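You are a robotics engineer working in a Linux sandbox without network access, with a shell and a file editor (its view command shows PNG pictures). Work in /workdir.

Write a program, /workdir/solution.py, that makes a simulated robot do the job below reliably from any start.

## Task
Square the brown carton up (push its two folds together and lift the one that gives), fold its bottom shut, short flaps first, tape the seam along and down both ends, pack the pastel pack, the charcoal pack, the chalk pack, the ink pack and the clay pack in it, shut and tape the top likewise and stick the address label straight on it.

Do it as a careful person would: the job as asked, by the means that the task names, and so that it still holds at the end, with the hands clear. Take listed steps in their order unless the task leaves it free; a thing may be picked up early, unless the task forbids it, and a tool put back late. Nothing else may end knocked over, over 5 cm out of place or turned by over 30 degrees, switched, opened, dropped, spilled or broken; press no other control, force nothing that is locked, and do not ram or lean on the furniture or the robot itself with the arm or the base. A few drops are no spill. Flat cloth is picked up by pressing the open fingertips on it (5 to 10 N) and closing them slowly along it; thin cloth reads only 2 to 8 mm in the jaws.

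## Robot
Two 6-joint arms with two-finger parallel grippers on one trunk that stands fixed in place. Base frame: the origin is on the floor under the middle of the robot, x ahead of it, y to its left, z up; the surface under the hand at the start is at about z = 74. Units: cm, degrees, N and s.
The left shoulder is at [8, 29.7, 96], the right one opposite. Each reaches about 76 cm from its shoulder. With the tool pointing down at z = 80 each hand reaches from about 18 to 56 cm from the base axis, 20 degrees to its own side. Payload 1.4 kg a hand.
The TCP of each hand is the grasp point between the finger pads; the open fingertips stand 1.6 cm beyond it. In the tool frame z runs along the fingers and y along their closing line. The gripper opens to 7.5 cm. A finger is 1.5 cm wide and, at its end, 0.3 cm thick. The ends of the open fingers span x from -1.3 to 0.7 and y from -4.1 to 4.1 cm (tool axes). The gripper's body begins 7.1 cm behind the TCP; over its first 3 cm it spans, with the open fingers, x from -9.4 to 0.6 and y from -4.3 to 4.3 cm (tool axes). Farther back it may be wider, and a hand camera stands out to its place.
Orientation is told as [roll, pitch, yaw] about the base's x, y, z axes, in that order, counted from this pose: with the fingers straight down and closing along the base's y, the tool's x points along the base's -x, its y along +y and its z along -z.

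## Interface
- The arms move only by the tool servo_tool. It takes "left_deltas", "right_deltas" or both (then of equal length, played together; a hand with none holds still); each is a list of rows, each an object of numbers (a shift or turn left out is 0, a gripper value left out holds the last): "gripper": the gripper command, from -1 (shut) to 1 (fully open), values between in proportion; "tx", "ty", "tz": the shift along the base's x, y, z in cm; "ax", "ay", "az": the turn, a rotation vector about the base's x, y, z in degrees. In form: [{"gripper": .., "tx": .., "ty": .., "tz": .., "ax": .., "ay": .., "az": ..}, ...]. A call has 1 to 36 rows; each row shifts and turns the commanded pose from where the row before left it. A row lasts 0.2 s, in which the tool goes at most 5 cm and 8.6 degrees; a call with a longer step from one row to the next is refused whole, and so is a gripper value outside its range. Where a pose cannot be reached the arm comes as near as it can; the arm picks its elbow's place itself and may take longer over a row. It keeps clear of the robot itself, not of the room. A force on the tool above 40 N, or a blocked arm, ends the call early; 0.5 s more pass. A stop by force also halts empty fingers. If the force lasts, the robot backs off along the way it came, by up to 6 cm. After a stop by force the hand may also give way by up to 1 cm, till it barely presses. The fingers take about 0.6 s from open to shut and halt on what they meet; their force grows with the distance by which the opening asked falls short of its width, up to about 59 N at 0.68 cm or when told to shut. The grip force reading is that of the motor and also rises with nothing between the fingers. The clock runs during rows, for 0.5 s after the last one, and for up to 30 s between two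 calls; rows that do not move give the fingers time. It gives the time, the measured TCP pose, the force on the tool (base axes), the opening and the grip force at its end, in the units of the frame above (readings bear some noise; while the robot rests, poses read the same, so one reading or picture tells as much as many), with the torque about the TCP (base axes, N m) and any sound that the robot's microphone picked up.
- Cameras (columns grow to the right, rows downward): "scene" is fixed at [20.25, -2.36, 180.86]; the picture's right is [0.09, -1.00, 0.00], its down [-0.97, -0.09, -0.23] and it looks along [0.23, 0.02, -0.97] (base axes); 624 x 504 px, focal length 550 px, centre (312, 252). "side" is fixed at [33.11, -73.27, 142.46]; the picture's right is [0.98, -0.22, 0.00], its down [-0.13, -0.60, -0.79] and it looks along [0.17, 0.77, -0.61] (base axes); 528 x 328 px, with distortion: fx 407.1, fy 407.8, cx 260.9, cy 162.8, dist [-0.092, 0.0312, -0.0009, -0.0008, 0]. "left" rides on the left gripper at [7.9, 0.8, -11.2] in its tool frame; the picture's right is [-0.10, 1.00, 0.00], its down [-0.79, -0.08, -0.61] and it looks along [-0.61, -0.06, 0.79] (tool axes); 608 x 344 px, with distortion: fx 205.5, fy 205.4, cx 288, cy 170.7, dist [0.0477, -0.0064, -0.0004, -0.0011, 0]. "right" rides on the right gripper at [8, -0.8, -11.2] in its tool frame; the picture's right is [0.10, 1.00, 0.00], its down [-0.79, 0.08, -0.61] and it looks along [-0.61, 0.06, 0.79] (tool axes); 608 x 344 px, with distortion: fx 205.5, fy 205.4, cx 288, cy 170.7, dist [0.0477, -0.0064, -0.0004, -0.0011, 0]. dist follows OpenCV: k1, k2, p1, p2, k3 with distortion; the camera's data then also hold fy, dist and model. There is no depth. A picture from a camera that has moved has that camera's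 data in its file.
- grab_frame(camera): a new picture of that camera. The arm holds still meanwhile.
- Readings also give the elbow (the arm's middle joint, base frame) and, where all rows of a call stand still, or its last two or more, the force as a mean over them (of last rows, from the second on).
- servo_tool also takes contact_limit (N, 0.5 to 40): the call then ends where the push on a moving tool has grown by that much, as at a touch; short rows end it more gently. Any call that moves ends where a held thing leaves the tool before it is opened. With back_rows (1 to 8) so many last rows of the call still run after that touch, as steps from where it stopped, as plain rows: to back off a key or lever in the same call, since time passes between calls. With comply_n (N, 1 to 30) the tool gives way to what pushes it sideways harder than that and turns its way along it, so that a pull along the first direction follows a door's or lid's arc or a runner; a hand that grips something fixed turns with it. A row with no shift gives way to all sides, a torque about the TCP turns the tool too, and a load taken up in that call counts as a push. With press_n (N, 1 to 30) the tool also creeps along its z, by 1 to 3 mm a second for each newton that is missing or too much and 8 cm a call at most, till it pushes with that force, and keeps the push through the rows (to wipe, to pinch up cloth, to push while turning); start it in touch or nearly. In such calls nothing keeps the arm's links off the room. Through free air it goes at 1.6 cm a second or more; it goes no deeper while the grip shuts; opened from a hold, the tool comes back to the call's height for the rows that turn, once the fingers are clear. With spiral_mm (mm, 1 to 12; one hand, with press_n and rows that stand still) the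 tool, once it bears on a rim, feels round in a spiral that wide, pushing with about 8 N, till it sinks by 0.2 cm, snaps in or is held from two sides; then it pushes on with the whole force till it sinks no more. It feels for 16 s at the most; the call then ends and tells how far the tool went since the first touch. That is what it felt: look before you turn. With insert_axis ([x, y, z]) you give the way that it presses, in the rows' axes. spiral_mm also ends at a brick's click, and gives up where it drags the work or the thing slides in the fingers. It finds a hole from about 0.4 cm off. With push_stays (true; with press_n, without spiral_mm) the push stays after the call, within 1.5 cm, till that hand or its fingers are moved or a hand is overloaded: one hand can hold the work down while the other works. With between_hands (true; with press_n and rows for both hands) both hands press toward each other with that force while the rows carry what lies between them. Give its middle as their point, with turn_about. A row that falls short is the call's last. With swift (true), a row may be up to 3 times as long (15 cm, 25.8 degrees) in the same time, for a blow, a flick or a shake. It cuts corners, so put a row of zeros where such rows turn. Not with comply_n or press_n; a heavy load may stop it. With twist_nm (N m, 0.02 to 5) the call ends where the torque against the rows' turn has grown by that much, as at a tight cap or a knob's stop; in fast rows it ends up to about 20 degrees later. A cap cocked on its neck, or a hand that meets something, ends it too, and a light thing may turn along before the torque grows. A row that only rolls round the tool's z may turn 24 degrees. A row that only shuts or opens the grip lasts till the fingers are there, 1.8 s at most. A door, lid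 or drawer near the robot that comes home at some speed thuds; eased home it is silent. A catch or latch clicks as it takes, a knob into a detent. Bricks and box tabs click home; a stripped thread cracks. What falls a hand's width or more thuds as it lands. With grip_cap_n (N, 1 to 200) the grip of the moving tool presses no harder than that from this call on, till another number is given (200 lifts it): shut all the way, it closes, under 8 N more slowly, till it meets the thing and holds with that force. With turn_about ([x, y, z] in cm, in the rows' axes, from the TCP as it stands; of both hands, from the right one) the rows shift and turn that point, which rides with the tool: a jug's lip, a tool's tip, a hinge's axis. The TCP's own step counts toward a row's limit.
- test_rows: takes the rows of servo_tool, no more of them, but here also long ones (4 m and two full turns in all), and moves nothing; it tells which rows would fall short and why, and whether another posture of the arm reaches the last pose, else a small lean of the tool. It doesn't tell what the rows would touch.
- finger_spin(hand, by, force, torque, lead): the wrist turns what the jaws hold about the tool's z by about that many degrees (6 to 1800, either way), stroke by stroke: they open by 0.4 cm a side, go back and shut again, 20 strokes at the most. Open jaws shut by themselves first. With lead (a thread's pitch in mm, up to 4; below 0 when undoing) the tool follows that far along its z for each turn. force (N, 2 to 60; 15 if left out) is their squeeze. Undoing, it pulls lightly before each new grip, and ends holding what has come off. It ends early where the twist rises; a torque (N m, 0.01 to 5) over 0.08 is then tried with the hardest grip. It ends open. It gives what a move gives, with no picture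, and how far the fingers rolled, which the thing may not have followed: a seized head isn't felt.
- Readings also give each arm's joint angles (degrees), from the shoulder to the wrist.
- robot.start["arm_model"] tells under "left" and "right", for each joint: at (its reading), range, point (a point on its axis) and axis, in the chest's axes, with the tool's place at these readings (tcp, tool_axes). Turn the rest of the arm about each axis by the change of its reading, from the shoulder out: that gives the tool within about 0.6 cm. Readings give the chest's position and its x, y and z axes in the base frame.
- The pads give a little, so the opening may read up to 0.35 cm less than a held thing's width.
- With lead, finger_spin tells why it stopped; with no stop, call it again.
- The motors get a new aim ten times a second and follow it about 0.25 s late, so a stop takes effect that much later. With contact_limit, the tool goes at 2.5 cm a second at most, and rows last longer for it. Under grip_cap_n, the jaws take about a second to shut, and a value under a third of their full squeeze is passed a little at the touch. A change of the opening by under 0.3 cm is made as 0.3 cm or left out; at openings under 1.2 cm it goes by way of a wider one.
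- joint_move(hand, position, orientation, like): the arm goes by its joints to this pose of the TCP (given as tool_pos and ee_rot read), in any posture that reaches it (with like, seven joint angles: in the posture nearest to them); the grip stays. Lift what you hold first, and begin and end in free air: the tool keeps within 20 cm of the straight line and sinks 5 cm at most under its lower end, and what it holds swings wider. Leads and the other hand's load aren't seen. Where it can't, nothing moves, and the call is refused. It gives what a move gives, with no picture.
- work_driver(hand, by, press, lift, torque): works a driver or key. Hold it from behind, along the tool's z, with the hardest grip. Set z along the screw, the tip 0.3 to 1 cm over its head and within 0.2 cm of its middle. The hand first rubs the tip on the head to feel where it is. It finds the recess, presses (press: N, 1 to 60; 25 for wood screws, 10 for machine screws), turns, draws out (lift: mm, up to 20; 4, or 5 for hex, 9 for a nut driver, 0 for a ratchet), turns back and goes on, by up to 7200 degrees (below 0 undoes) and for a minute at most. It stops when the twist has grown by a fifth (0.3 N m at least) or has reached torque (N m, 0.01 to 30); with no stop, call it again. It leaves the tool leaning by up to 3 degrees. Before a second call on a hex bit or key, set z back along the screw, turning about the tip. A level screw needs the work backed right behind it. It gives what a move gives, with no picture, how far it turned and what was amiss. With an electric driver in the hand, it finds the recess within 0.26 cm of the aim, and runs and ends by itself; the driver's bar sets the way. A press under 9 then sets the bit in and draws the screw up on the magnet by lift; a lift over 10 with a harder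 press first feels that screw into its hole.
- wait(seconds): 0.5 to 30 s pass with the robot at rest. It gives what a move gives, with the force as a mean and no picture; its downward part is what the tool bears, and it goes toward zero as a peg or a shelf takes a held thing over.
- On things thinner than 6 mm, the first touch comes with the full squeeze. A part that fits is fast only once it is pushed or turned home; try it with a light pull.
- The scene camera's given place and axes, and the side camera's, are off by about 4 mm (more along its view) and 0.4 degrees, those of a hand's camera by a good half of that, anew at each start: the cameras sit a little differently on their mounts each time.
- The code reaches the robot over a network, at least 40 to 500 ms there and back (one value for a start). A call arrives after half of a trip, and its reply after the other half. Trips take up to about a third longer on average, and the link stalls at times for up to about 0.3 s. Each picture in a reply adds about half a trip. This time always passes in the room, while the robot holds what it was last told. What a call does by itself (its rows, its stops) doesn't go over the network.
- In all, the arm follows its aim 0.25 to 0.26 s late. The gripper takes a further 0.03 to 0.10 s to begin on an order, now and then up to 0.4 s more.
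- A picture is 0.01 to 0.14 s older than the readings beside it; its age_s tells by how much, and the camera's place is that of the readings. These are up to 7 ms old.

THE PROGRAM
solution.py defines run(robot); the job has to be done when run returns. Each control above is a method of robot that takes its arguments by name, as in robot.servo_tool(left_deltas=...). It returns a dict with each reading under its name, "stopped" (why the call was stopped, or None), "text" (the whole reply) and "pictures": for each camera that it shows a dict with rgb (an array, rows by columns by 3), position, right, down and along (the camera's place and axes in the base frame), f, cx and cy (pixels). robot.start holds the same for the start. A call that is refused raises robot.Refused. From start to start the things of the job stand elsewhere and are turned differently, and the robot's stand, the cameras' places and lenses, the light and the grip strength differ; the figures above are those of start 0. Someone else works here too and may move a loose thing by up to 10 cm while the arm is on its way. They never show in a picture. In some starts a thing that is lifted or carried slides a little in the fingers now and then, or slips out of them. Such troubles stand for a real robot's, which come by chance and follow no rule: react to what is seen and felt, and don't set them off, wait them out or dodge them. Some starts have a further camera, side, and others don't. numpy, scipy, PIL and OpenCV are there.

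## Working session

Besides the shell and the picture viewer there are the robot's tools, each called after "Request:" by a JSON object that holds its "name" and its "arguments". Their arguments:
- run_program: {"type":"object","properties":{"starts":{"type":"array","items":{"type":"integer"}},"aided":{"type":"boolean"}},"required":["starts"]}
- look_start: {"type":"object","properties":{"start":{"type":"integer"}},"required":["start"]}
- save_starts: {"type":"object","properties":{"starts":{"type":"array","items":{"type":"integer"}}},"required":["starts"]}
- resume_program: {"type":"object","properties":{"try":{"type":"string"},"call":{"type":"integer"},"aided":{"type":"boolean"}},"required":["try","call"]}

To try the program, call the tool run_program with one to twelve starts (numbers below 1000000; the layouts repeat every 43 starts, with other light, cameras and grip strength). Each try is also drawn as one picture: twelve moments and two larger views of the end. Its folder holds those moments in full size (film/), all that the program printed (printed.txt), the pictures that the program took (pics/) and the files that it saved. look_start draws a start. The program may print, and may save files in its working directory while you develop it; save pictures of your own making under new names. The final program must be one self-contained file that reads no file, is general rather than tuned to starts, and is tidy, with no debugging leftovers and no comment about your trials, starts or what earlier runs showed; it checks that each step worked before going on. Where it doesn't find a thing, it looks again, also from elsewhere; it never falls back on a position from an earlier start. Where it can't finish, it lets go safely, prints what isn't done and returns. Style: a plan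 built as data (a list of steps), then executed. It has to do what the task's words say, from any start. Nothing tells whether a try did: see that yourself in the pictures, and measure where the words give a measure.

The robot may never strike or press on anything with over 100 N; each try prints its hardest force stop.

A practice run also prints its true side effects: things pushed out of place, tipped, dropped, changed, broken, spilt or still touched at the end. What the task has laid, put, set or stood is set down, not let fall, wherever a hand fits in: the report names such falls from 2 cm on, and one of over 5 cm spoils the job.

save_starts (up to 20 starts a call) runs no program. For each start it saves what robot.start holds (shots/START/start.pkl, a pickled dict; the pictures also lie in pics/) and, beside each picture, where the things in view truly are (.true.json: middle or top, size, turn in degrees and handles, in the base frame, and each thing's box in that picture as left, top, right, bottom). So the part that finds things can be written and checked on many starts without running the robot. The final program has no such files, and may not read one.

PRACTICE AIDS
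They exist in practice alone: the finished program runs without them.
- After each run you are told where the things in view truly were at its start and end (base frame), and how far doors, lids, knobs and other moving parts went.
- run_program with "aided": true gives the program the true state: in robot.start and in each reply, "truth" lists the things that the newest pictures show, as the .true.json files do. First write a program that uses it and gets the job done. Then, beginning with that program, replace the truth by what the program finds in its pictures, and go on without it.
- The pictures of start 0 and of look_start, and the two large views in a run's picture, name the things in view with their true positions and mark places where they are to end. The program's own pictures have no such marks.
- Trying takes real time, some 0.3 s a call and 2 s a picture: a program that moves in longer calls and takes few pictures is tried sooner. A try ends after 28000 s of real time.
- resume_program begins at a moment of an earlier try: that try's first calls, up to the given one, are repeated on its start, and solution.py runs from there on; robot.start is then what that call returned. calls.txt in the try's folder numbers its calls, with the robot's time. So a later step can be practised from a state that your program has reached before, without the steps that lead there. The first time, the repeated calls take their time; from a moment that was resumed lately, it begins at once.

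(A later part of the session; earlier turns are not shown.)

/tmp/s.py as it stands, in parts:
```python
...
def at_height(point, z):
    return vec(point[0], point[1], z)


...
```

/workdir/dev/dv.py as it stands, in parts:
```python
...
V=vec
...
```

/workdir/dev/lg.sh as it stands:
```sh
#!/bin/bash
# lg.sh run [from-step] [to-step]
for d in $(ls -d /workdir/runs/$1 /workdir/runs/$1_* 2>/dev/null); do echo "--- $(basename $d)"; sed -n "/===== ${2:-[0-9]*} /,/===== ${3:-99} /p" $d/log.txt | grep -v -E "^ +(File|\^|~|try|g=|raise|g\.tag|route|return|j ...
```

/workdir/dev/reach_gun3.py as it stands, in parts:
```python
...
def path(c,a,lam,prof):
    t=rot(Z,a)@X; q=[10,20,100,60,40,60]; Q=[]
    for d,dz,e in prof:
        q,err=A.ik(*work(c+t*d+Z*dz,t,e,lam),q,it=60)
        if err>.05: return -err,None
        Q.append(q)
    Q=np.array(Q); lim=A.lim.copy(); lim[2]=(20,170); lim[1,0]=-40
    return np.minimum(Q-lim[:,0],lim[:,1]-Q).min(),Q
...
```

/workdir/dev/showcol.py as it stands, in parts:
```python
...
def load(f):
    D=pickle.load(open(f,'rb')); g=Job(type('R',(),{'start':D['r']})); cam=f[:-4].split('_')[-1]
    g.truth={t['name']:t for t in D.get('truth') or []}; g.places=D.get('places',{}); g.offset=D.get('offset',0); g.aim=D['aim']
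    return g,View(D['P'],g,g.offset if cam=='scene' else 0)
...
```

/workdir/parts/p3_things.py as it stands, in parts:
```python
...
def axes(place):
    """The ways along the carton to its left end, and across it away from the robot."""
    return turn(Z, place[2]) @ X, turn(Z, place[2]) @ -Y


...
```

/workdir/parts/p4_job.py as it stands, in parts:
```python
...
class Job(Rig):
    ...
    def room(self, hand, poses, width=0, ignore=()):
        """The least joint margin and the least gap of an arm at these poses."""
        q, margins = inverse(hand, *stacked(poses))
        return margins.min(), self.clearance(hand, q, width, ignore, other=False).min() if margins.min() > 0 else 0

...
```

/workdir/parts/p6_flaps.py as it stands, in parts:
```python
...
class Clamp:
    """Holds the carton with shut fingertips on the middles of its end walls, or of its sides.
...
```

```bash
cd /workdir && ls runs/149_start106/pics | grep -E 's1[456]' | grep png; ls runs/149_start106 | head -30; bash dev/lg.sh 149_start106 15 16 | cut -c1-330 | head -40
```

```text
calls.txt
ck_00.pkl
ck_01.pkl
ck_02.pkl
ck_03.pkl
ck_04.pkl
ck_05.pkl
ck_06.pkl
ck_07.pkl
ck_08.pkl
ck_09.pkl
ck_10.pkl
ck_11.pkl
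ck_12.pkl
ck_13.pkl
ck_14.pkl
ck_15.pkl
ck_31.pkl
film
film.png
log.txt
p001_s00_scene.pkl
p001_s00_scene.png
p002_s01_left.pkl
p002_s01_left.png
p003_s01_left.pkl
p003_s01_left.png
p004_s01_left.pkl
p004_s01_left.png
p005_s01_left.pkl
--- 149_start106
===== 15 turn it over
[324 t633] seek carton [42.5 0.1 89.7 91.4] err [-0.5 0.1 0.7] fb91 lb95 rb98
[327 t641] seek carton [42.4 0.1 89.3 91.8] err [-0.6 0.1 0.3] lb95 rb98
[335 t657] hung 
[340 t667] left [7. 7. 4. 3. -1. -1. -1. -0. -2.] 
[341 t667] seek carton [41.6 -0.6 92.5 87.3] err [-4.4 -0.8 1.5] bt10 lb94 rb96
===== 16 pack the pastel pack
```

```bash
cd /workdir && ls runs/149_start106 | grep -E 's1[456].*png'; python3 mont.py v/m.png 2 1.3 $(ls runs/149_start106/p*_s15_*.png) ; cat parts/p7_tape.py | sed -n '/^def tape_leg/,$p'
```

```text
p056_s14_scene.png
p057_s14_scene.png
p058_s14_scene.png
p059_s14_scene.png
p060_s14_scene.png
p061_s14_scene.png
p062_s14_scene.png
p063_s14_scene.png
p064_s14_left.png
p065_s14_right.png
p066_s14_scene.png
p067_s15_scene.png
p068_s15_scene.png
p069_s15_left.png
p070_s15_scene.png
p071_s16_scene.png
p072_s16_scene.png
p073_s16_scene.png
p074_s16_left.png
p075_s16_left.png
p076_s16_scene.png
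p077_s16_scene.png
p078_s16_left.png
p079_s16_scene.png
p080_s16_scene.png
p081_s16_left.png
p082_s16_left.png
p083_s16_scene.png
p084_s16_left.png
p085_s16_scene.png
p086_s16_scene.png
p087_s16_left.png
p088_s16_left.png
p089_s16_scene.png
p090_s16_left.png
p091_s16_scene.png
p092_s16_scene.png
p093_s16_left.png
p094_s16_left.png
p095_s16_scene.png
p096_s16_left.png
def tape_leg(job, hand):
    """The contrasts down a hand's end of the carton, seen with that hand's camera."""
    place = job.places["carton"]
    along, across = axes(place)
    job.travel(hand, Clamp(job, job.crease + 2, 56, 0, 0).pose(hand, place, 4), width=0, hold=1)
    view, edge = job.view(hand), at_height(place, job.crease + LID) + SIDE[hand] * HALF_LONG * along
    dbg(job, hand, vec(*[100 * max(contrast(view, edge - down * Z, Z, across)) for down in range(1, 10)]).round())
    return vec(*[contrast(view, edge - down * Z, Z, across) for down in (1.5, 2.6, 3.7)])


def check_tape(job, yaw):
    """Turns the carton to the hands, and looks down both its ends and along the seam."""
    steer(job, yaw)
    bare = {f"{hand} end": tape_leg(job, hand).max(1) < LEG_CONTRAST for hand in SIDE}
    view, (along, across), top = job.view(), axes(job.places["carton"]), at_height(job.places["carton"], job.crease + LID)
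    bare["seam"] = np.max([contrast(view, top + s * along, along, across) for s in range(-9, 10, 2)], 1) < SEAM_CONTRAST
    dbg(job, "tape", 100 * np.max([contrast(view, top + s * along, along, across) for s in range(-9, 10, 2)], 1))
    if bare["seam"].sum() > 6:
        job.flaps.update(near=53, far=53)
    for name, spots in bare.items():
        if spots.any():
            raise Failed(f"the tape does not cover the {name}", back=2)
```

View /workdir/v/m.png

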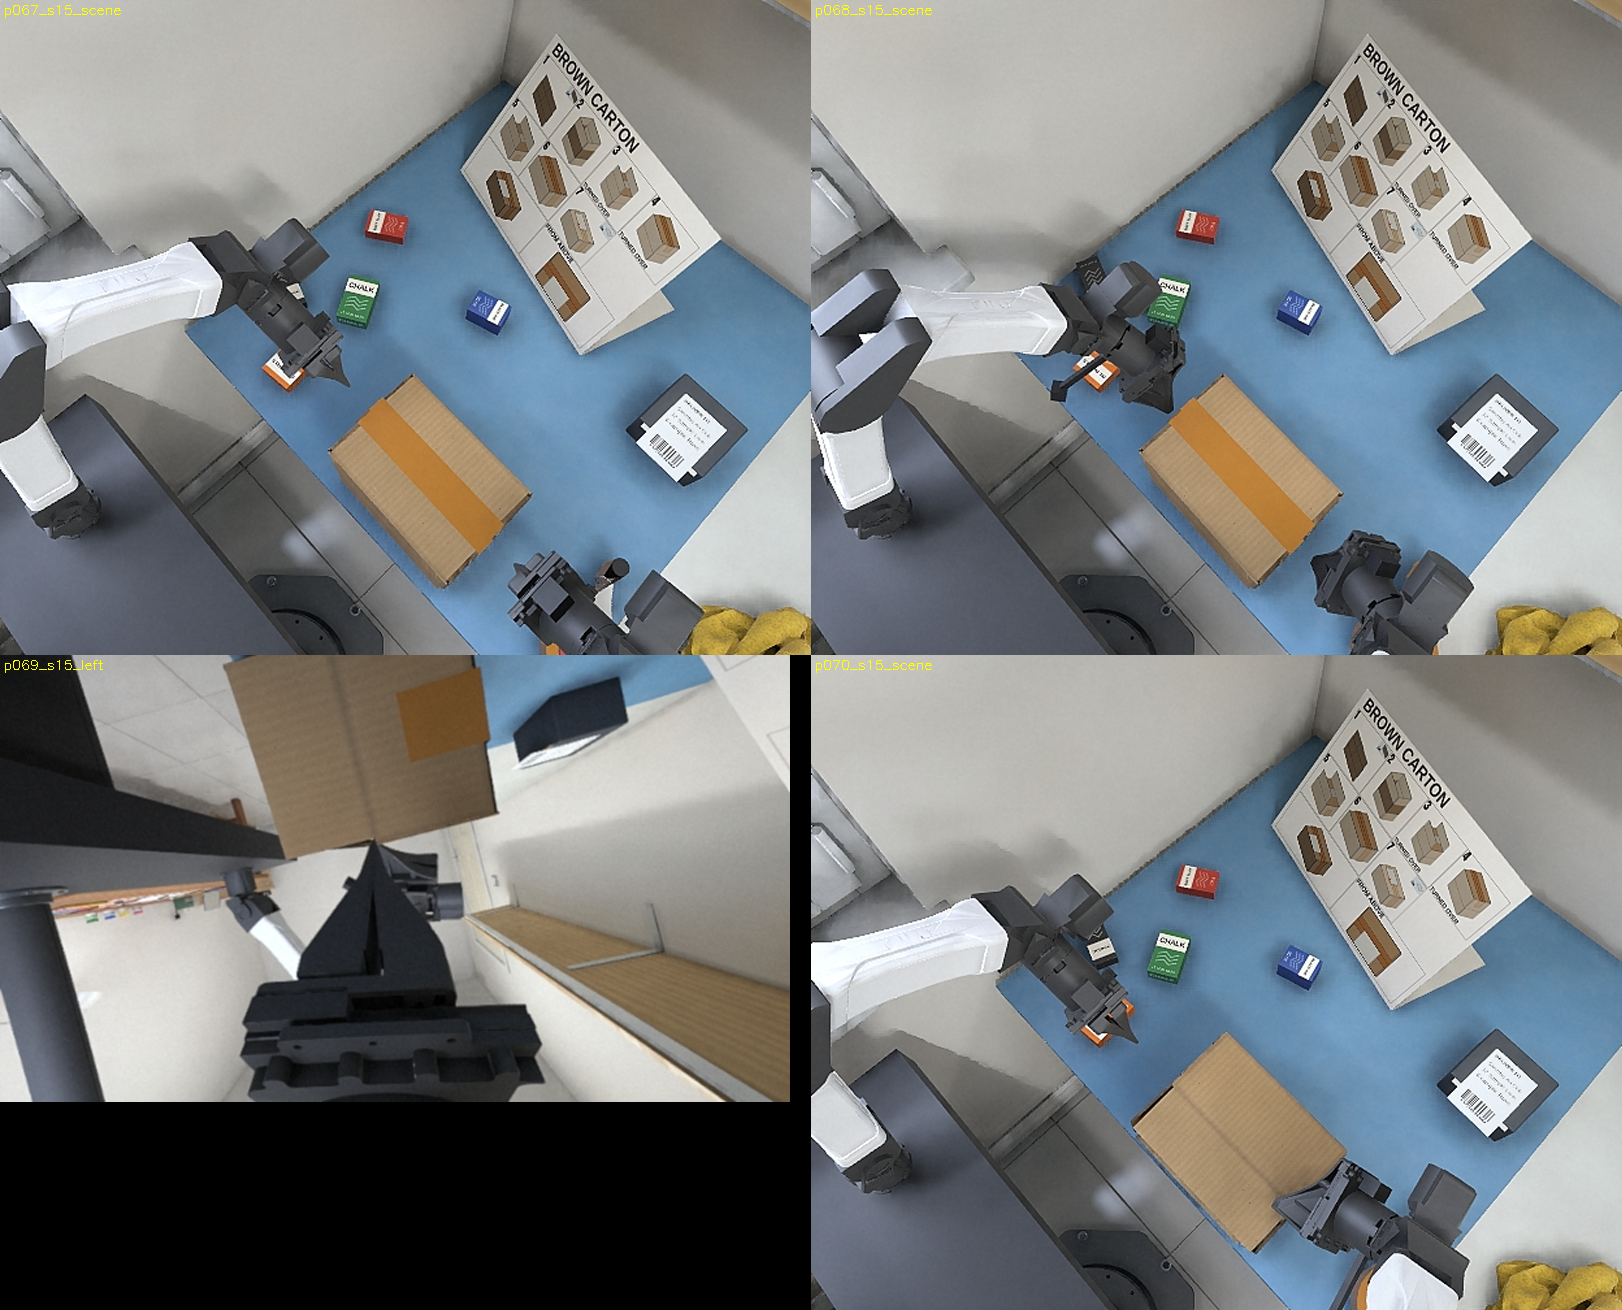

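```bash
cd /workdir && sed -n '/^def contrast/,/^def tape_leg/p' parts/p7_tape.py; grep -n "CONTRAST" parts/*; ls runs/14[4-9]_*/p*_s15_left.png | wc -l;  ls runs/1*_*/p*_s15_left.png | wc -l; python3 mont.py v/m.png 3 0.9 $(ls runs/14[79]_*/p*_s15_left.png | head -6) $(ls runs/147_*/p*_s27_left.png | head -3) $(ls runs/147_*/p*_s27_right.png | head -3)
```

```text
def contrast(view, centre, along, across):
    """How much more orange, and how much glossier, a spot is than the card on both sides of it; nothing is known of a hidden spot."""
    tones = []
    for aside in (0, -5, 5):
        seen = view.outline([centre + aside * across + np.array([(0.6 * a * along + b * across) for a in (-1, 1) for b in (-1, 1)])]) > 0
        seen &= view.colours != HIDDEN
        tones.append(np.log(np.median(view.rgb[seen], 0) + 4) if seen.sum() > 5 else np.full(3, np.nan))
    red, _, blue = tones[0] - (tones[1] + tones[2]) / 2
    return red - blue, red


def tape_leg(job, hand):
parts/p6_flaps.py:318:    if all(tape_leg(job, hand)[:, 0].min() > LEG_CONTRAST for hand in SIDE):
parts/p7_tape.py:20:LEG_CONTRAST, SEAM_CONTRAST = 0.14, 0.07
parts/p7_tape.py:420:    bare = {f"{hand} end": tape_leg(job, hand).max(1) < LEG_CONTRAST for hand in SIDE}
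parts/p7_tape.py:422:    bare["seam"] = np.max([contrast(view, top + s * along, along, across) for s in range(-9, 10, 2)], 1) < SEAM_CONTRAST
17
255
```

View /workdir/v/m.png

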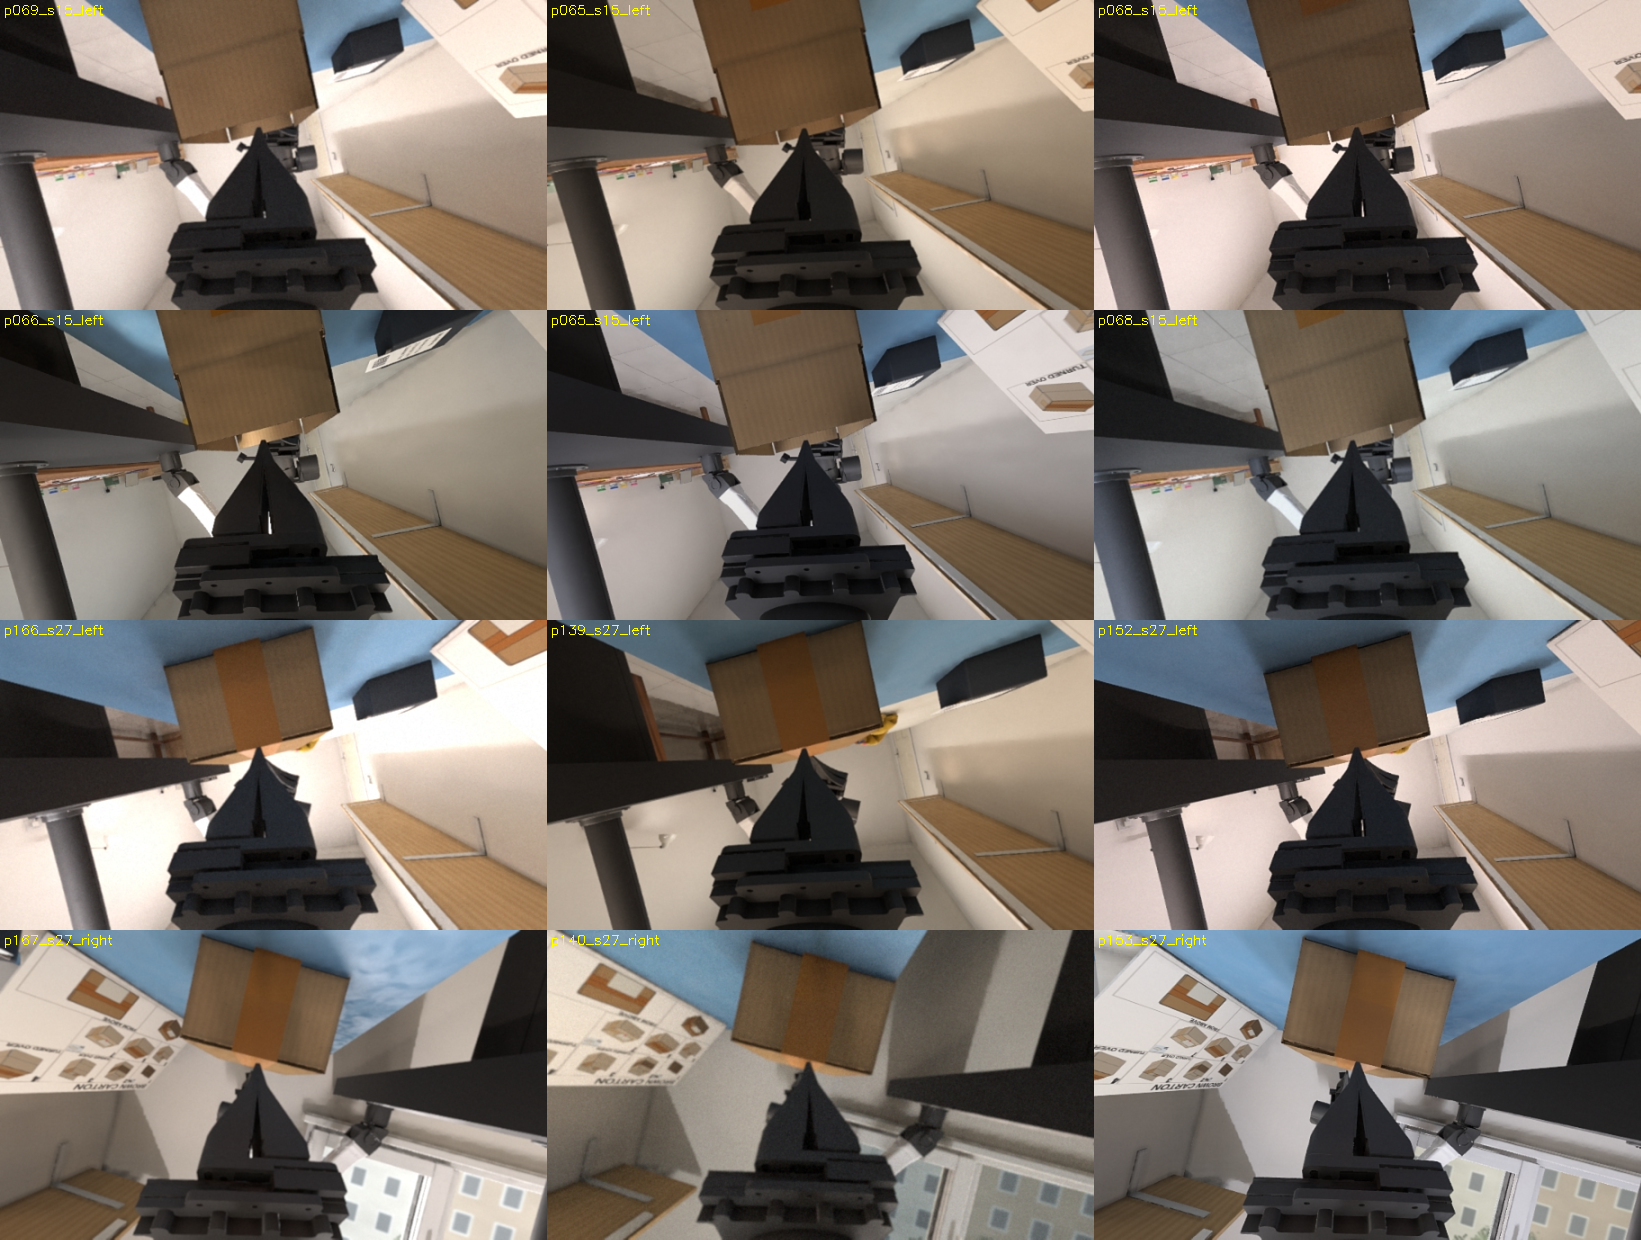

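```bash
cd /workdir && cat parts/p9_plan.py | sed -n '/^def let_go/,$p'; cat dev/dv.py; cat dev/whole.py; cat dev/swing.py; cat dev/ed.py
```

```text
def let_go(job):
    """Eases every push, puts down what the hands carry, and draws them back."""
    job.follow({hand: [job.pose(hand)] for hand in SIDE}, speed=1.5, may_stop=True)
    job.anchors.clear()
    job.adrift.update(SIDE)
    for hand in SIDE:
        if job.width(hand) < 1 and job.held[hand] != "label":
            job.hold(hand, None)
        if job.width(hand) > 0.1 and not job.held[hand]:
            job.grip(hand, min(job.width(hand) + 2, OPEN))
        if norm(job.aim[hand][0] - PARKED[hand][0]) > 3:
            withdraw(job, hand)
    if job.held["right"] == "gun":
        put_gun(job, choose_lay_place(job))
    if job.held["left"]:
        put_pack_back(job)
    job.park(*SIDE)


def attempt(job, words, step, *arguments):
    """Runs a step. Where it goes wrong, it tells the trouble."""
    try:
        step(job, *arguments)
    except Exception as trouble:
        dbg(job, "trouble")
        print(f"Could not {words}: {trouble}")
        return trouble
    return None


def execute(job, number=0):
    """Goes through the plan, with four tries for each step. Tells what is not done."""
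    tries, undone = [0] * len(PLAN), []
    while number < len(PLAN):
        dbg(job, "step", number)
        job.failures = tries[number]
        trouble = attempt(job, *PLAN[number])
        if trouble is None:
            dbg(job, "done", number)
            number += 1
            continue
        for _ in range(2):
            if attempt(job, "let go", let_go) is None:
                break
        tries[number] += 1
        if tries[number] < 4:
            number -= getattr(trouble, "back", 0)
        else:
            last = number + 1 if PLAN[number][1] in (check_tape, return_gun) else len(PLAN) - ("gun home" in job.places)
            undone += [words for words, *_ in PLAN[number:last]]
            number = last
    return undone


def run(robot):
    undone = execute(Job(robot))
    print("Not done: " + "; ".join(undone) if undone else "The carton is packed, taped and labelled.")
"""dev layer: loads the parts into one namespace, adds logging, truth and checkpoints"""
import glob, pickle, os, sys, time
for _f in sorted(glob.glob('/workdir/parts/p*.py')): exec(compile(open(_f).read(),_f,'exec'),globals())
np.set_printoptions(precision=2,suppress=True,linewidth=220)
V=vec
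class DRig(Job):
    def __init__(s,robot,n=0):
        Job.__init__(s,robot); s.n=n; s.truth={}; s.k=0; s.heed(robot.start); s.log=[]; s.tag=''
    def __getstate__(s): return {k:v for k,v in s.__dict__.items() if k!='robot'}
    def heed(s,r):
        for t in r.get('truth') or []: s.truth[t['name']]=t
        if r.get('pictures'):
            s.last={t['name']:t for t in r.get('truth') or []}; s.aided=bool(s.truth)
            if 'scene' in r['pictures'] and s.last:
                c,yaw,_,_=true_carton(s,s.last)
                if c is not None and yaw==yaw: s.true_box=V(*c[:2],yaw)
    def call(s,control,**kw):
        s.n+=1; r=Rig.call(s,control,**kw); s.heed(r)
        for l in r.get('text','').split('\n'):
            if any(w in l.lower() for w in ('sound','heard','micro')): print('   SOUND [%d]'%s.n,l[:200])
        if control=='servo_tool' and 'out of reach' in r['text']: print('   !! [%d]'%s.n,[l[:200] for l in r['text'].split('\n') if 'out of reach' in l])
        elif r.get('stopped') and 'contact_limit' not in kw:
            print('   !! [%d]'%s.n,r['stopped'][:110])
            for h in SIDE: s.show(h)
        return r
    def route(s,h,goal,width):
        w=Rig.route(s,h,goal,width); q=np.array([np.interp(np.linspace(0,3,31),range(4),j) for j in w.T]).T; c=s.clearance(h,q,width)
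        if c[3:-3].min()<2: print('   route',h,'[%d] clearance'%s.n,c[::3].round(1))
        return w
    def show(s,h,tag=''):
        p,R=s.pose(h); q,m=inverse(h,*s.aim[h])
        print(f"[{s.n}] {tag} {h[0]} t{s.reading['clock']} p{p.round(1)} e{(p-s.aim[h][0]).round(1)} r{turn_between(s.aim[h][1],R).round(0)} m{m:.0f} F{s.force(h)} w{s.width(h)}")
    def pic(s,cam,name=''):
        r=s.call('grab_frame',camera=cam); P=r['pictures'][cam]; s.k+=1; name=f'p{s.k:03d}_{name}_{cam}'
        cv2.imwrite(name+'.png',P['rgb'][:,:,::-1])
        pickle.dump(dict(P=P,r={k:v for k,v in s.reading.items() if k not in('pictures','arm_model')},truth=r.get('truth'),aim=dict(s.aim),errors=s.errors,places=dict(s.places),n=s.n),open(name+'.pkl','wb'))
        return P
    def picture(s,camera): return s.pic(camera,s.tag)
    def save(s,name,extra=None):
        pickle.dump((s,extra),open(f'ck_{name}.pkl','wb')); print('CHECKPOINT',name,'call',s.n,'t',s.reading['clock'])
    def box(s,tag='',cam='scene'):
        r=s.call('grab_frame',camera=cam); T={t['name']:t for t in r['truth']}
        W={k:V(*T[n]['centre']) for k,n in (('f','brown carton'),('b','brown carton back wall'),('l','brown carton left wall'),('r','brown carton right wall')) if n in T}
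        ax=[T[n]['axis'] for n in T if n.endswith('wall')]
        fl=' '.join('%s%s%d'%(k[13],k.split()[3][0],round(t['now'])) for k,t in sorted(T.items()) if k.endswith('flap') and abs(t['now'])>1.5)
        c=(W['f']+W['b'])/2 if 'f' in W and 'b' in W else (W['l']+W['r'])/2 if 'l' in W and 'r' in W else None
        yaw=T['brown carton']['yaw']%180 if 'brown carton' in T else None
        if tag is not None: print(tag,'c',None if c is None else c.round(1),'yaw',yaw,'axis',ax[:1],'shear',s.truth['brown carton left wall']['now'],fl,'F',s.force('left').round(),s.force('right').round())
        return c,yaw
    def world(s):
        for k,t in s.truth.items():
            if k.endswith('pack') or k in('red tape gun','label feeder'):
                s.solids[k.split()[-2] if 'gun' not in k else 'gun']=block(t['centre'],V(*t['size'])/2,turn(Z,t['yaw']))
def old(robot,path):
    sys.path.insert(0,'/workdir/dev'); o=pickle.load(open('/workdir/runs/'+path,'rb'))
    s=DRig.__new__(DRig); s.robot=type('R',(),{'start':o.r}); Rig.__init__(s,s.robot); s.robot=robot; s.aim=dict(o.cmd); s.n=o.n; s.truth=o.truth; s.k=0; return s
def resume(robot,path):
    s,extra=pickle.load(open('/workdir/runs/'+path,'rb')); s.robot=robot; s.k=0; s.__dict__.setdefault('sounds',''); s.__dict__.setdefault('adrift',set()); s.__dict__.setdefault('loosened',False); s.__dict__.setdefault('off_across',0); s.solids.pop('mount',0); s.solids.pop('mast',0); s.solids.update(BODY); return s,extra
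import contextlib, traceback
@contextlib.contextmanager
def logged():
    with open('log.txt','w',buffering=1) as f, contextlib.redirect_stdout(f):
        try: yield
        except Exception: traceback.print_exc(file=f)
def true_place(g,k):
    t=g.truth.get({'label':'address label','gun':'red tape gun','flat':'brown carton'}.get(k,k+' pack'))
    if t is None: return None
    if k=='gun': return V(*t['handles'][0][:2],t['yaw'])
    if k=='flat': return V(*(V(*t['centre'])+7.5*V(cos(t['yaw']),sin(t['yaw']),0))[:2],t['yaw']+180)
    return V(*t['centre'][:2],t['yaw']+90)
def err(g,k,p=None):
    t=true_place(g,k); p=g.places.get(k) if p is None else p
    return None if t is None or p is None else V(*(p-t)[:2],wrap(p[2]-t[2],180)).round(1)
def true_carton(g,T):
    W={k:V(*T[n]['centre']) for k,n in (('f','brown carton'),('b','brown carton back wall'),('l','brown carton left wall'),('r','brown carton right wall')) if n in T}
    c=(W['f']+W['b'])/2 if 'f' in W and 'b' in W else (W['l']+W['r'])/2 if 'l' in W and 'r' in W else None
    sh=g.truth.get('brown carton left wall',{}).get('now',90); yaw=T['brown carton']['yaw']%180 if 'brown carton' in T else np.nan
    fl=' '.join('%s%s%d'%(k[13],k.split()[3][0],round(t['now'])) for k,t in sorted(T.items()) if k.endswith('flap') and abs(t['now'])>2.5)
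    return c,yaw,sh,fl
class Stop(BaseException): pass
def go(g,first=0,until=99,patience=99):
    g.until,g.patience,g.troubles=until,patience,0
    try: print("UNDONE",execute(g,first))
    except Stop: pass
def fmt(a): return '%.1f'%a if isinstance(a,(float,np.floating)) else str(a.round(1)) if isinstance(a,np.ndarray) else str([fmt(x) for x in a]).replace("'",'') if isinstance(a,(list,tuple)) else str(a)
def dbg(g,*a):
    if not isinstance(g,DRig): return
    if a[0]=='step': g.tag='s%02d'%a[1]; print('=====',a[1],PLAN[a[1]][0]); return
    if a[0]=='done':
        g.save('%02d'%a[1])
        if a[1]>=getattr(g,'until',99): raise Stop()
        return
    if a[0]=='trouble':
        t=traceback.extract_tb(sys.exc_info()[2]); print('TROUBLE [%d]'%g.n,type(sys.exc_info()[1]).__name__,' > '.join('%s:%d'%(f.name,f.lineno) for f in t[1:])); g.troubles=getattr(g,'troubles',0)+1
        if g.troubles>getattr(g,'patience',99): print(sys.exc_info()[1]); raise Stop()
        return
    key=a[-1] if isinstance(a[-1],str) and a[-1] in('truth','roller','pack','label','gun','slide') and len(a)>1 else None; s=' '.join(fmt(x) for x in (a[:-1] if key else a)); x=''
    try:
        if a[0] in('seek','seek near') and a[2] is not None:
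            if a[1] in('carton','tube'):
                c,yaw,sh,fl=true_carton(g,g.last)
                if c is not None: x='err %s shear %d %s'%(fmt(V(*(a[2][:2]-c[:2]),wrap(a[2][2]-yaw,180))),sh,fl)
            elif a[1]=='gun' and len(a[2])>3: G=g.last.get('red tape gun'); x='true %s %s tilt %s'%(fmt(V(*G['handles'][0])-GUN_Z*Z),G['yaw'],G['tilt']) if G else ''
            elif a[1] in('label','gun','flat',*PACKS): x='err %s'%err(g,a[1],a[2])
        if key and g.aided and key in getattr(g,'peek',()):
            g.call('grab_frame',camera='right' if key in('roller','gun') else 'scene'); T=g.last
            if key=='truth': c,yaw,sh,fl=true_carton(g,T); x='| c %s yaw %.0f shear %.0f %s'%(fmt(c),yaw,sh,fl)
            if key=='roller' and 'red tape gun' in T:
                p=g.true_box; t,B=axes(p); G=T['red tape gun']; H=V(*G['handles'][0])-V(*p[:2],g.crease+LID); d=V(*G['centre'])-V(*G['handles'][0])
                z=complex(d@t,d[2]); z=z/abs(z)*np.sqrt(max(9.51**2-(d@B)**2,1))*np.exp(1j*np.radians(18.9))*23.76/9.51
                x='| true '+fmt(V(H@t+z.real,H[2]+z.imag,H@B+2.5*d@B,np.degrees(np.angle(-z))-8.47))
            if key=='gun':
                G=T['red tape gun']; P=compose(g.pose('right'),undo(g.grasp)); H=(V(*G['handles'][0])-P[0])@P[1]; C=(V(*G['centre'])-P[0])@P[1]; x='| handle %s centre-handle %s'%(fmt(H),fmt(C-H))
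            if key=='slide':
                g.call('grab_frame',camera='left'); t=g.truth[a[1]+' pack']; x='| %s yaw %d tilt %d'%(fmt(V(*t['centre'])),t['yaw']+90,t['tilt'])
            if key in('pack','label'):
                if key=='pack': g.call('grab_frame',camera='left')
                t=g.truth[a[1]+' pack' if key=='pack' else 'address label']; p=g.true_box; A,B=axes(p); d=V(*t['centre'])-V(*p[:2],0)
                x='| s %.1f b %.1f z %s yaw %d tilt %d'%(d@A,d@B,t['foot_top_z'],wrap(t['yaw']+90-p[2],180),t['tilt'])
        if key=='roller': x+=' F '+fmt(g.force('right'))
    except Exception as e: x='?'+repr(e)
    print('[%d t%d]'%(g.n,g.reading['clock']),s,x)
del run
def run_plan(g,first=0,last=99):
    """dev executor: no retries, a checkpoint after each step"""
    for i,(words,step,*args) in list(enumerate(PLAN))[first:last+1]:
        g.tag='s%02d'%i; print('=====',i,words); step(g,*args); g.save('%02d'%i)
def auto(robot,run,ck):
    return resume(robot,'%s_%s/ck_%02d.pkl'%(run,os.path.basename(os.getcwd()).split('_')[1],ck))[0]
import sys; sys.path.insert(0,'/workdir/dev')
from dv import *
def run(robot):
    with logged():
        g=DRig(robot); go(g,0,patience=4)
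import sys,os; sys.path.insert(0,'/workdir/dev')
import dv
from dv import *
def run(robot):
    n=int(os.path.basename(os.getcwd()).split('start')[1])
    D={115:('ink',-1.3),102:('ink',1.5),103:('clay',-2.0),106:('clay',2.0)}.get(n)
    low=dv.lower_pack; cs=dv.clear_swing
    def lower(job,name,way,leeway):
        way=way.copy()
        if D and name==D[0]: way[-2:,0]+=D[1]
        low(job,name,way,leeway)
    def clear(job,end):
        job.peek=('pack',)
        try: cs(job,end)
        finally: job.peek=()
    dv.lower_pack=lower; dv.clear_swing=clear
    with logged():
        g=DRig(robot); go(g,0,22 if D else 19,patience=5)
def sub(f,a,b,c=1):
    import glob
    p=glob.glob('/workdir/parts/%s*.py'%f[:2])[0]; s=open(p).read(); assert s.count(a)>=1,(f,a); open(p,'w').write(s.replace(a,b) if c==0 else s.replace(a,b,c))
```

```bash
cd /workdir && cp -r parts parts_149 && cd dev && export OMP_NUM_THREADS=1 && cat > t2.py <<'E'
from dv import *
import glob
for f in sorted(glob.glob('/workdir/runs/14[79]_*/ck_15.pkl'))[::2]:
    g,_=pickle.load(open(f,'rb'))
    place=g.places['carton']
    P=pickle.load(open(sorted(glob.glob(os.path.dirname(f)+'/p*_s15_left.pkl'))[0],'rb'))
    out=[]
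    for z,off,lean in ((93,10,56),(93,9,52),(94,9,50),(94,10,48)):
        o=[]
        for hand in SIDE:
            pose=Clamp(g,z,lean,0,0).pose(hand,place,off)
            j,gap=g.room(hand,[pose])
            cam=pose[0]+pose[1]@V(7.9,0.8*SIDE[hand],-11.2)
            s=SIDE[hand]
            R=pose[1]@np.array([(-0.1*s,1,0),(-.79,-.08*s,-.61),(-.61,-.06*s,.79)]).T
            A,B=axes(place)
            rows=[]
            for zz in (77,88.6):
                l=(at_height(place,zz)+s*HALF_LONG*A-cam)@R; rows.append(int(170.7+205*l[1]/l[2]))
            l=(pose[0]+pose[1]@TIP-cam)@R
            o.append('%3d %4.1f %s'%(j,gap,rows))
        out.append(' / '.join(o))
    print(f[14:27],place[:3].round(0),' | '.join(out),int(170.7+205*l[1]/l[2]))
E
python3 t2.py
```

```text
147_start101/ [38. -0. 91.]  15  4.2 [23, 118] /  10  4.6 [23, 118] |  22  4.8 [30, 122] /  18  4.7 [30, 122] |  24  4.8 [28, 118] /  20  4.8 [28, 118] |  23  4.4 [39, 123] /  19  4.8 [39, 123] 150
147_start103/ [39.  0. 92.]  15  3.5 [23, 118] /  11  4.6 [23, 118] |  22  4.6 [30, 122] /  19  4.7 [30, 122] |  24  4.7 [28, 118] /  21  4.8 [28, 118] |  23  3.8 [39, 123] /  20  4.8 [39, 123] 150
147_start105/ [39. -0. 87.]   9  3.9 [23, 118] /  17  4.6 [23, 118] |  17  4.2 [30, 122] /  24  4.7 [30, 122] |  18  4.3 [28, 118] /  26  4.7 [28, 118] |  18  4.1 [39, 123] /  25  4.7 [39, 123] 150
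147_start107/ [39. -0. 87.]   9  4.3 [23, 118] /  17  4.5 [23, 118] |  16  4.4 [30, 122] /  25  4.6 [30, 122] |  18  4.5 [28, 118] /  26  4.7 [28, 118] |  17  4.5 [39, 123] /  25  4.7 [39, 123] 150
147_start112/ [40.  2. 90.]   7  2.5 [23, 118] /  20  4.6 [23, 118] |  15  2.8 [30, 122] /  26  4.7 [30, 122] |  17  2.7 [28, 118] /  28  4.8 [28, 118] |  16  2.6 [39, 123] /  26  4.8 [39, 123] 150
149_start103/ [40.  0. 91.]  13  3.6 [23, 118] /  13  4.7 [23, 118] |  21  4.7 [30, 122] /  20  4.7 [30, 122] |  22  4.7 [28, 118] /  22  4.8 [28, 118] |  21  3.9 [39, 123] /  21  4.8 [39, 123] 150
149_start115/ [38.  0. 91.]  14  3.6 [23, 118] /  11  4.6 [23, 118] |  21  4.7 [30, 122] /  19  4.7 [30, 122] |  23  4.8 [28, 118] /  21  4.8 [28, 118] |  22  3.9 [39, 123] /  20  4.8 [39, 123] 150
```

```bash
cd /workdir/dev && export OMP_NUM_THREADS=1 && cat > t2.py <<'E'
from dv import *
import glob
for f in sorted(glob.glob('/workdir/runs/14[79]_*/ck_15.pkl'))[::4]:
    g,_=pickle.load(open(f,'rb'))
    print(f[14:27],g.work,g.front)
    for x,z in ((37,80.7),(39,82.6),(42,80.7),(45,80.7),(39,90)):
        out=[]
        for sw in (-30,-20,-10,0,20,30,40):
            c=Clamp(g,z,42,70,7,sw)
            r=np.array([g.room(h,[c.pose(h,V(x,0,90),off) for off in (0,2.5)],0,('carton',*PACKS)) for h in SIDE]).min(0)
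            out.append('%d: %3d %4.1f'%(sw,*r))
        print('  ',x,z,' | '.join(out))
E
python3 t2.py
```

```text
147_start101/ [41.  0.] 23.263988137701148
   37 80.7 -30:  18  3.6 | -20:  27  3.5 | -10:  36  3.6 | 0:  44  3.7 | 20:  40  4.2 | 30:  31  4.4 | 40:  22  4.5
   39 82.6 -30:  11  3.6 | -20:  22  3.5 | -10:  30  3.5 | 0:  38  3.7 | 20:  47  4.2 | 30:  37  4.5 | 40:  28  4.6
   42 80.7 -30:   5  3.9 | -20:  15  3.6 | -10:  23  3.5 | 0:  32  3.5 | 20:  49  3.9 | 30:  43  4.0 | 40:  34  3.8
   45 80.7 -30:  -8  0.0 | -20:   7  3.8 | -10:  16  3.6 | 0:  25  3.5 | 20:  43  3.7 | 30:  50  3.8 | 40:  42  3.0
   39 90 -30:   0  0.0 | -20:  11  3.5 | -10:  24  3.7 | 0:  32  4.0 | 20:  49  4.7 | 30:  45  4.8 | 40:  35  4.7
147_start105/ [41.  0.] 22.1128776866458
   37 80.7 -30:  18  3.7 | -20:  27  3.5 | -10:  36  3.5 | 0:  44  3.6 | 20:  40  4.0 | 30:  31  4.1 | 40:  22  4.2
   39 82.6 -30:  11  3.8 | -20:  22  3.5 | -10:  30  3.5 | 0:  38  3.6 | 20:  47  3.9 | 30:  37  4.1 | 40:  28  4.2
   42 80.7 -30:   5  4.3 | -20:  15  3.7 | -10:  23  3.5 | 0:  32  3.5 | 20:  49  3.7 | 30:  43  3.8 | 40:  34  3.9
   45 80.7 -30:  -8  0.0 | -20:   7  4.2 | -10:  16  3.7 | 0:  25  3.5 | 20:  43  3.6 | 30:  50  3.7 | 40:  42  3.7
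   39 90 -30:   0  0.0 | -20:  11  3.5 | -10:  24  3.5 | 0:  32  3.7 | 20:  49  4.4 | 30:  45  4.6 | 40:  35  4.8
147_start112/ [42.  0.] 32.35365581567596
   37 80.7 -30:  18  3.5 | -20:  27  3.5 | -10:  36  3.5 | 0:  44  3.7 | 20:  40  4.2 | 30:  31  4.4 | 40:  22  4.4
   39 82.6 -30:  11  3.6 | -20:  22  3.5 | -10:  30  3.5 | 0:  38  3.7 | 20:  47  4.2 | 30:  37  4.5 | 40:  28  4.5
   42 80.7 -30:   5  3.9 | -20:  15  3.6 | -10:  23  3.5 | 0:  32  3.5 | 20:  49  3.9 | 30:  43  4.0 | 40:  34  4.1
   45 80.7 -30:  -8  0.0 | -20:   7  3.8 | -10:  16  3.5 | 0:  25  3.5 | 20:  43  3.7 | 30:  50  3.8 | 40:  42  3.9
   39 90 -30:   0  0.0 | -20:  11  3.5 | -10:  24  3.7 | 0:  32  4.0 | 20:  49  4.7 | 30:  45  4.8 | 40:  35  4.7
149_start115/ [41.  0.] 22.790676145979283
   37 80.7 -30:  18  3.5 | -20:  27  3.5 | -10:  36  3.6 | 0:  44  3.8 | 20:  40  4.3 | 30:  31  4.5 | 40:  22  4.5
   39 82.6 -30:  11  3.6 | -20:  22  3.5 | -10:  30  3.5 | 0:  38  3.7 | 20:  47  4.3 | 30:  37  4.5 | 40:  28  4.6
   42 80.7 -30:   5  3.8 | -20:  15  3.6 | -10:  23  3.5 | 0:  32  3.5 | 20:  49  3.9 | 30:  43  4.1 | 40:  34  4.1
   45 80.7 -30:  -8  0.0 | -20:   7  3.8 | -10:  16  3.5 | 0:  25  3.5 | 20:  43  3.7 | 30:  50  3.9 | 40:  42  3.2
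   39 90 -30:   0  0.0 | -20:  11  3.5 | -10:  24  3.7 | 0:  32  4.0 | 20:  49  4.7 | 30:  45  4.8 | 40:  35  4.7
```

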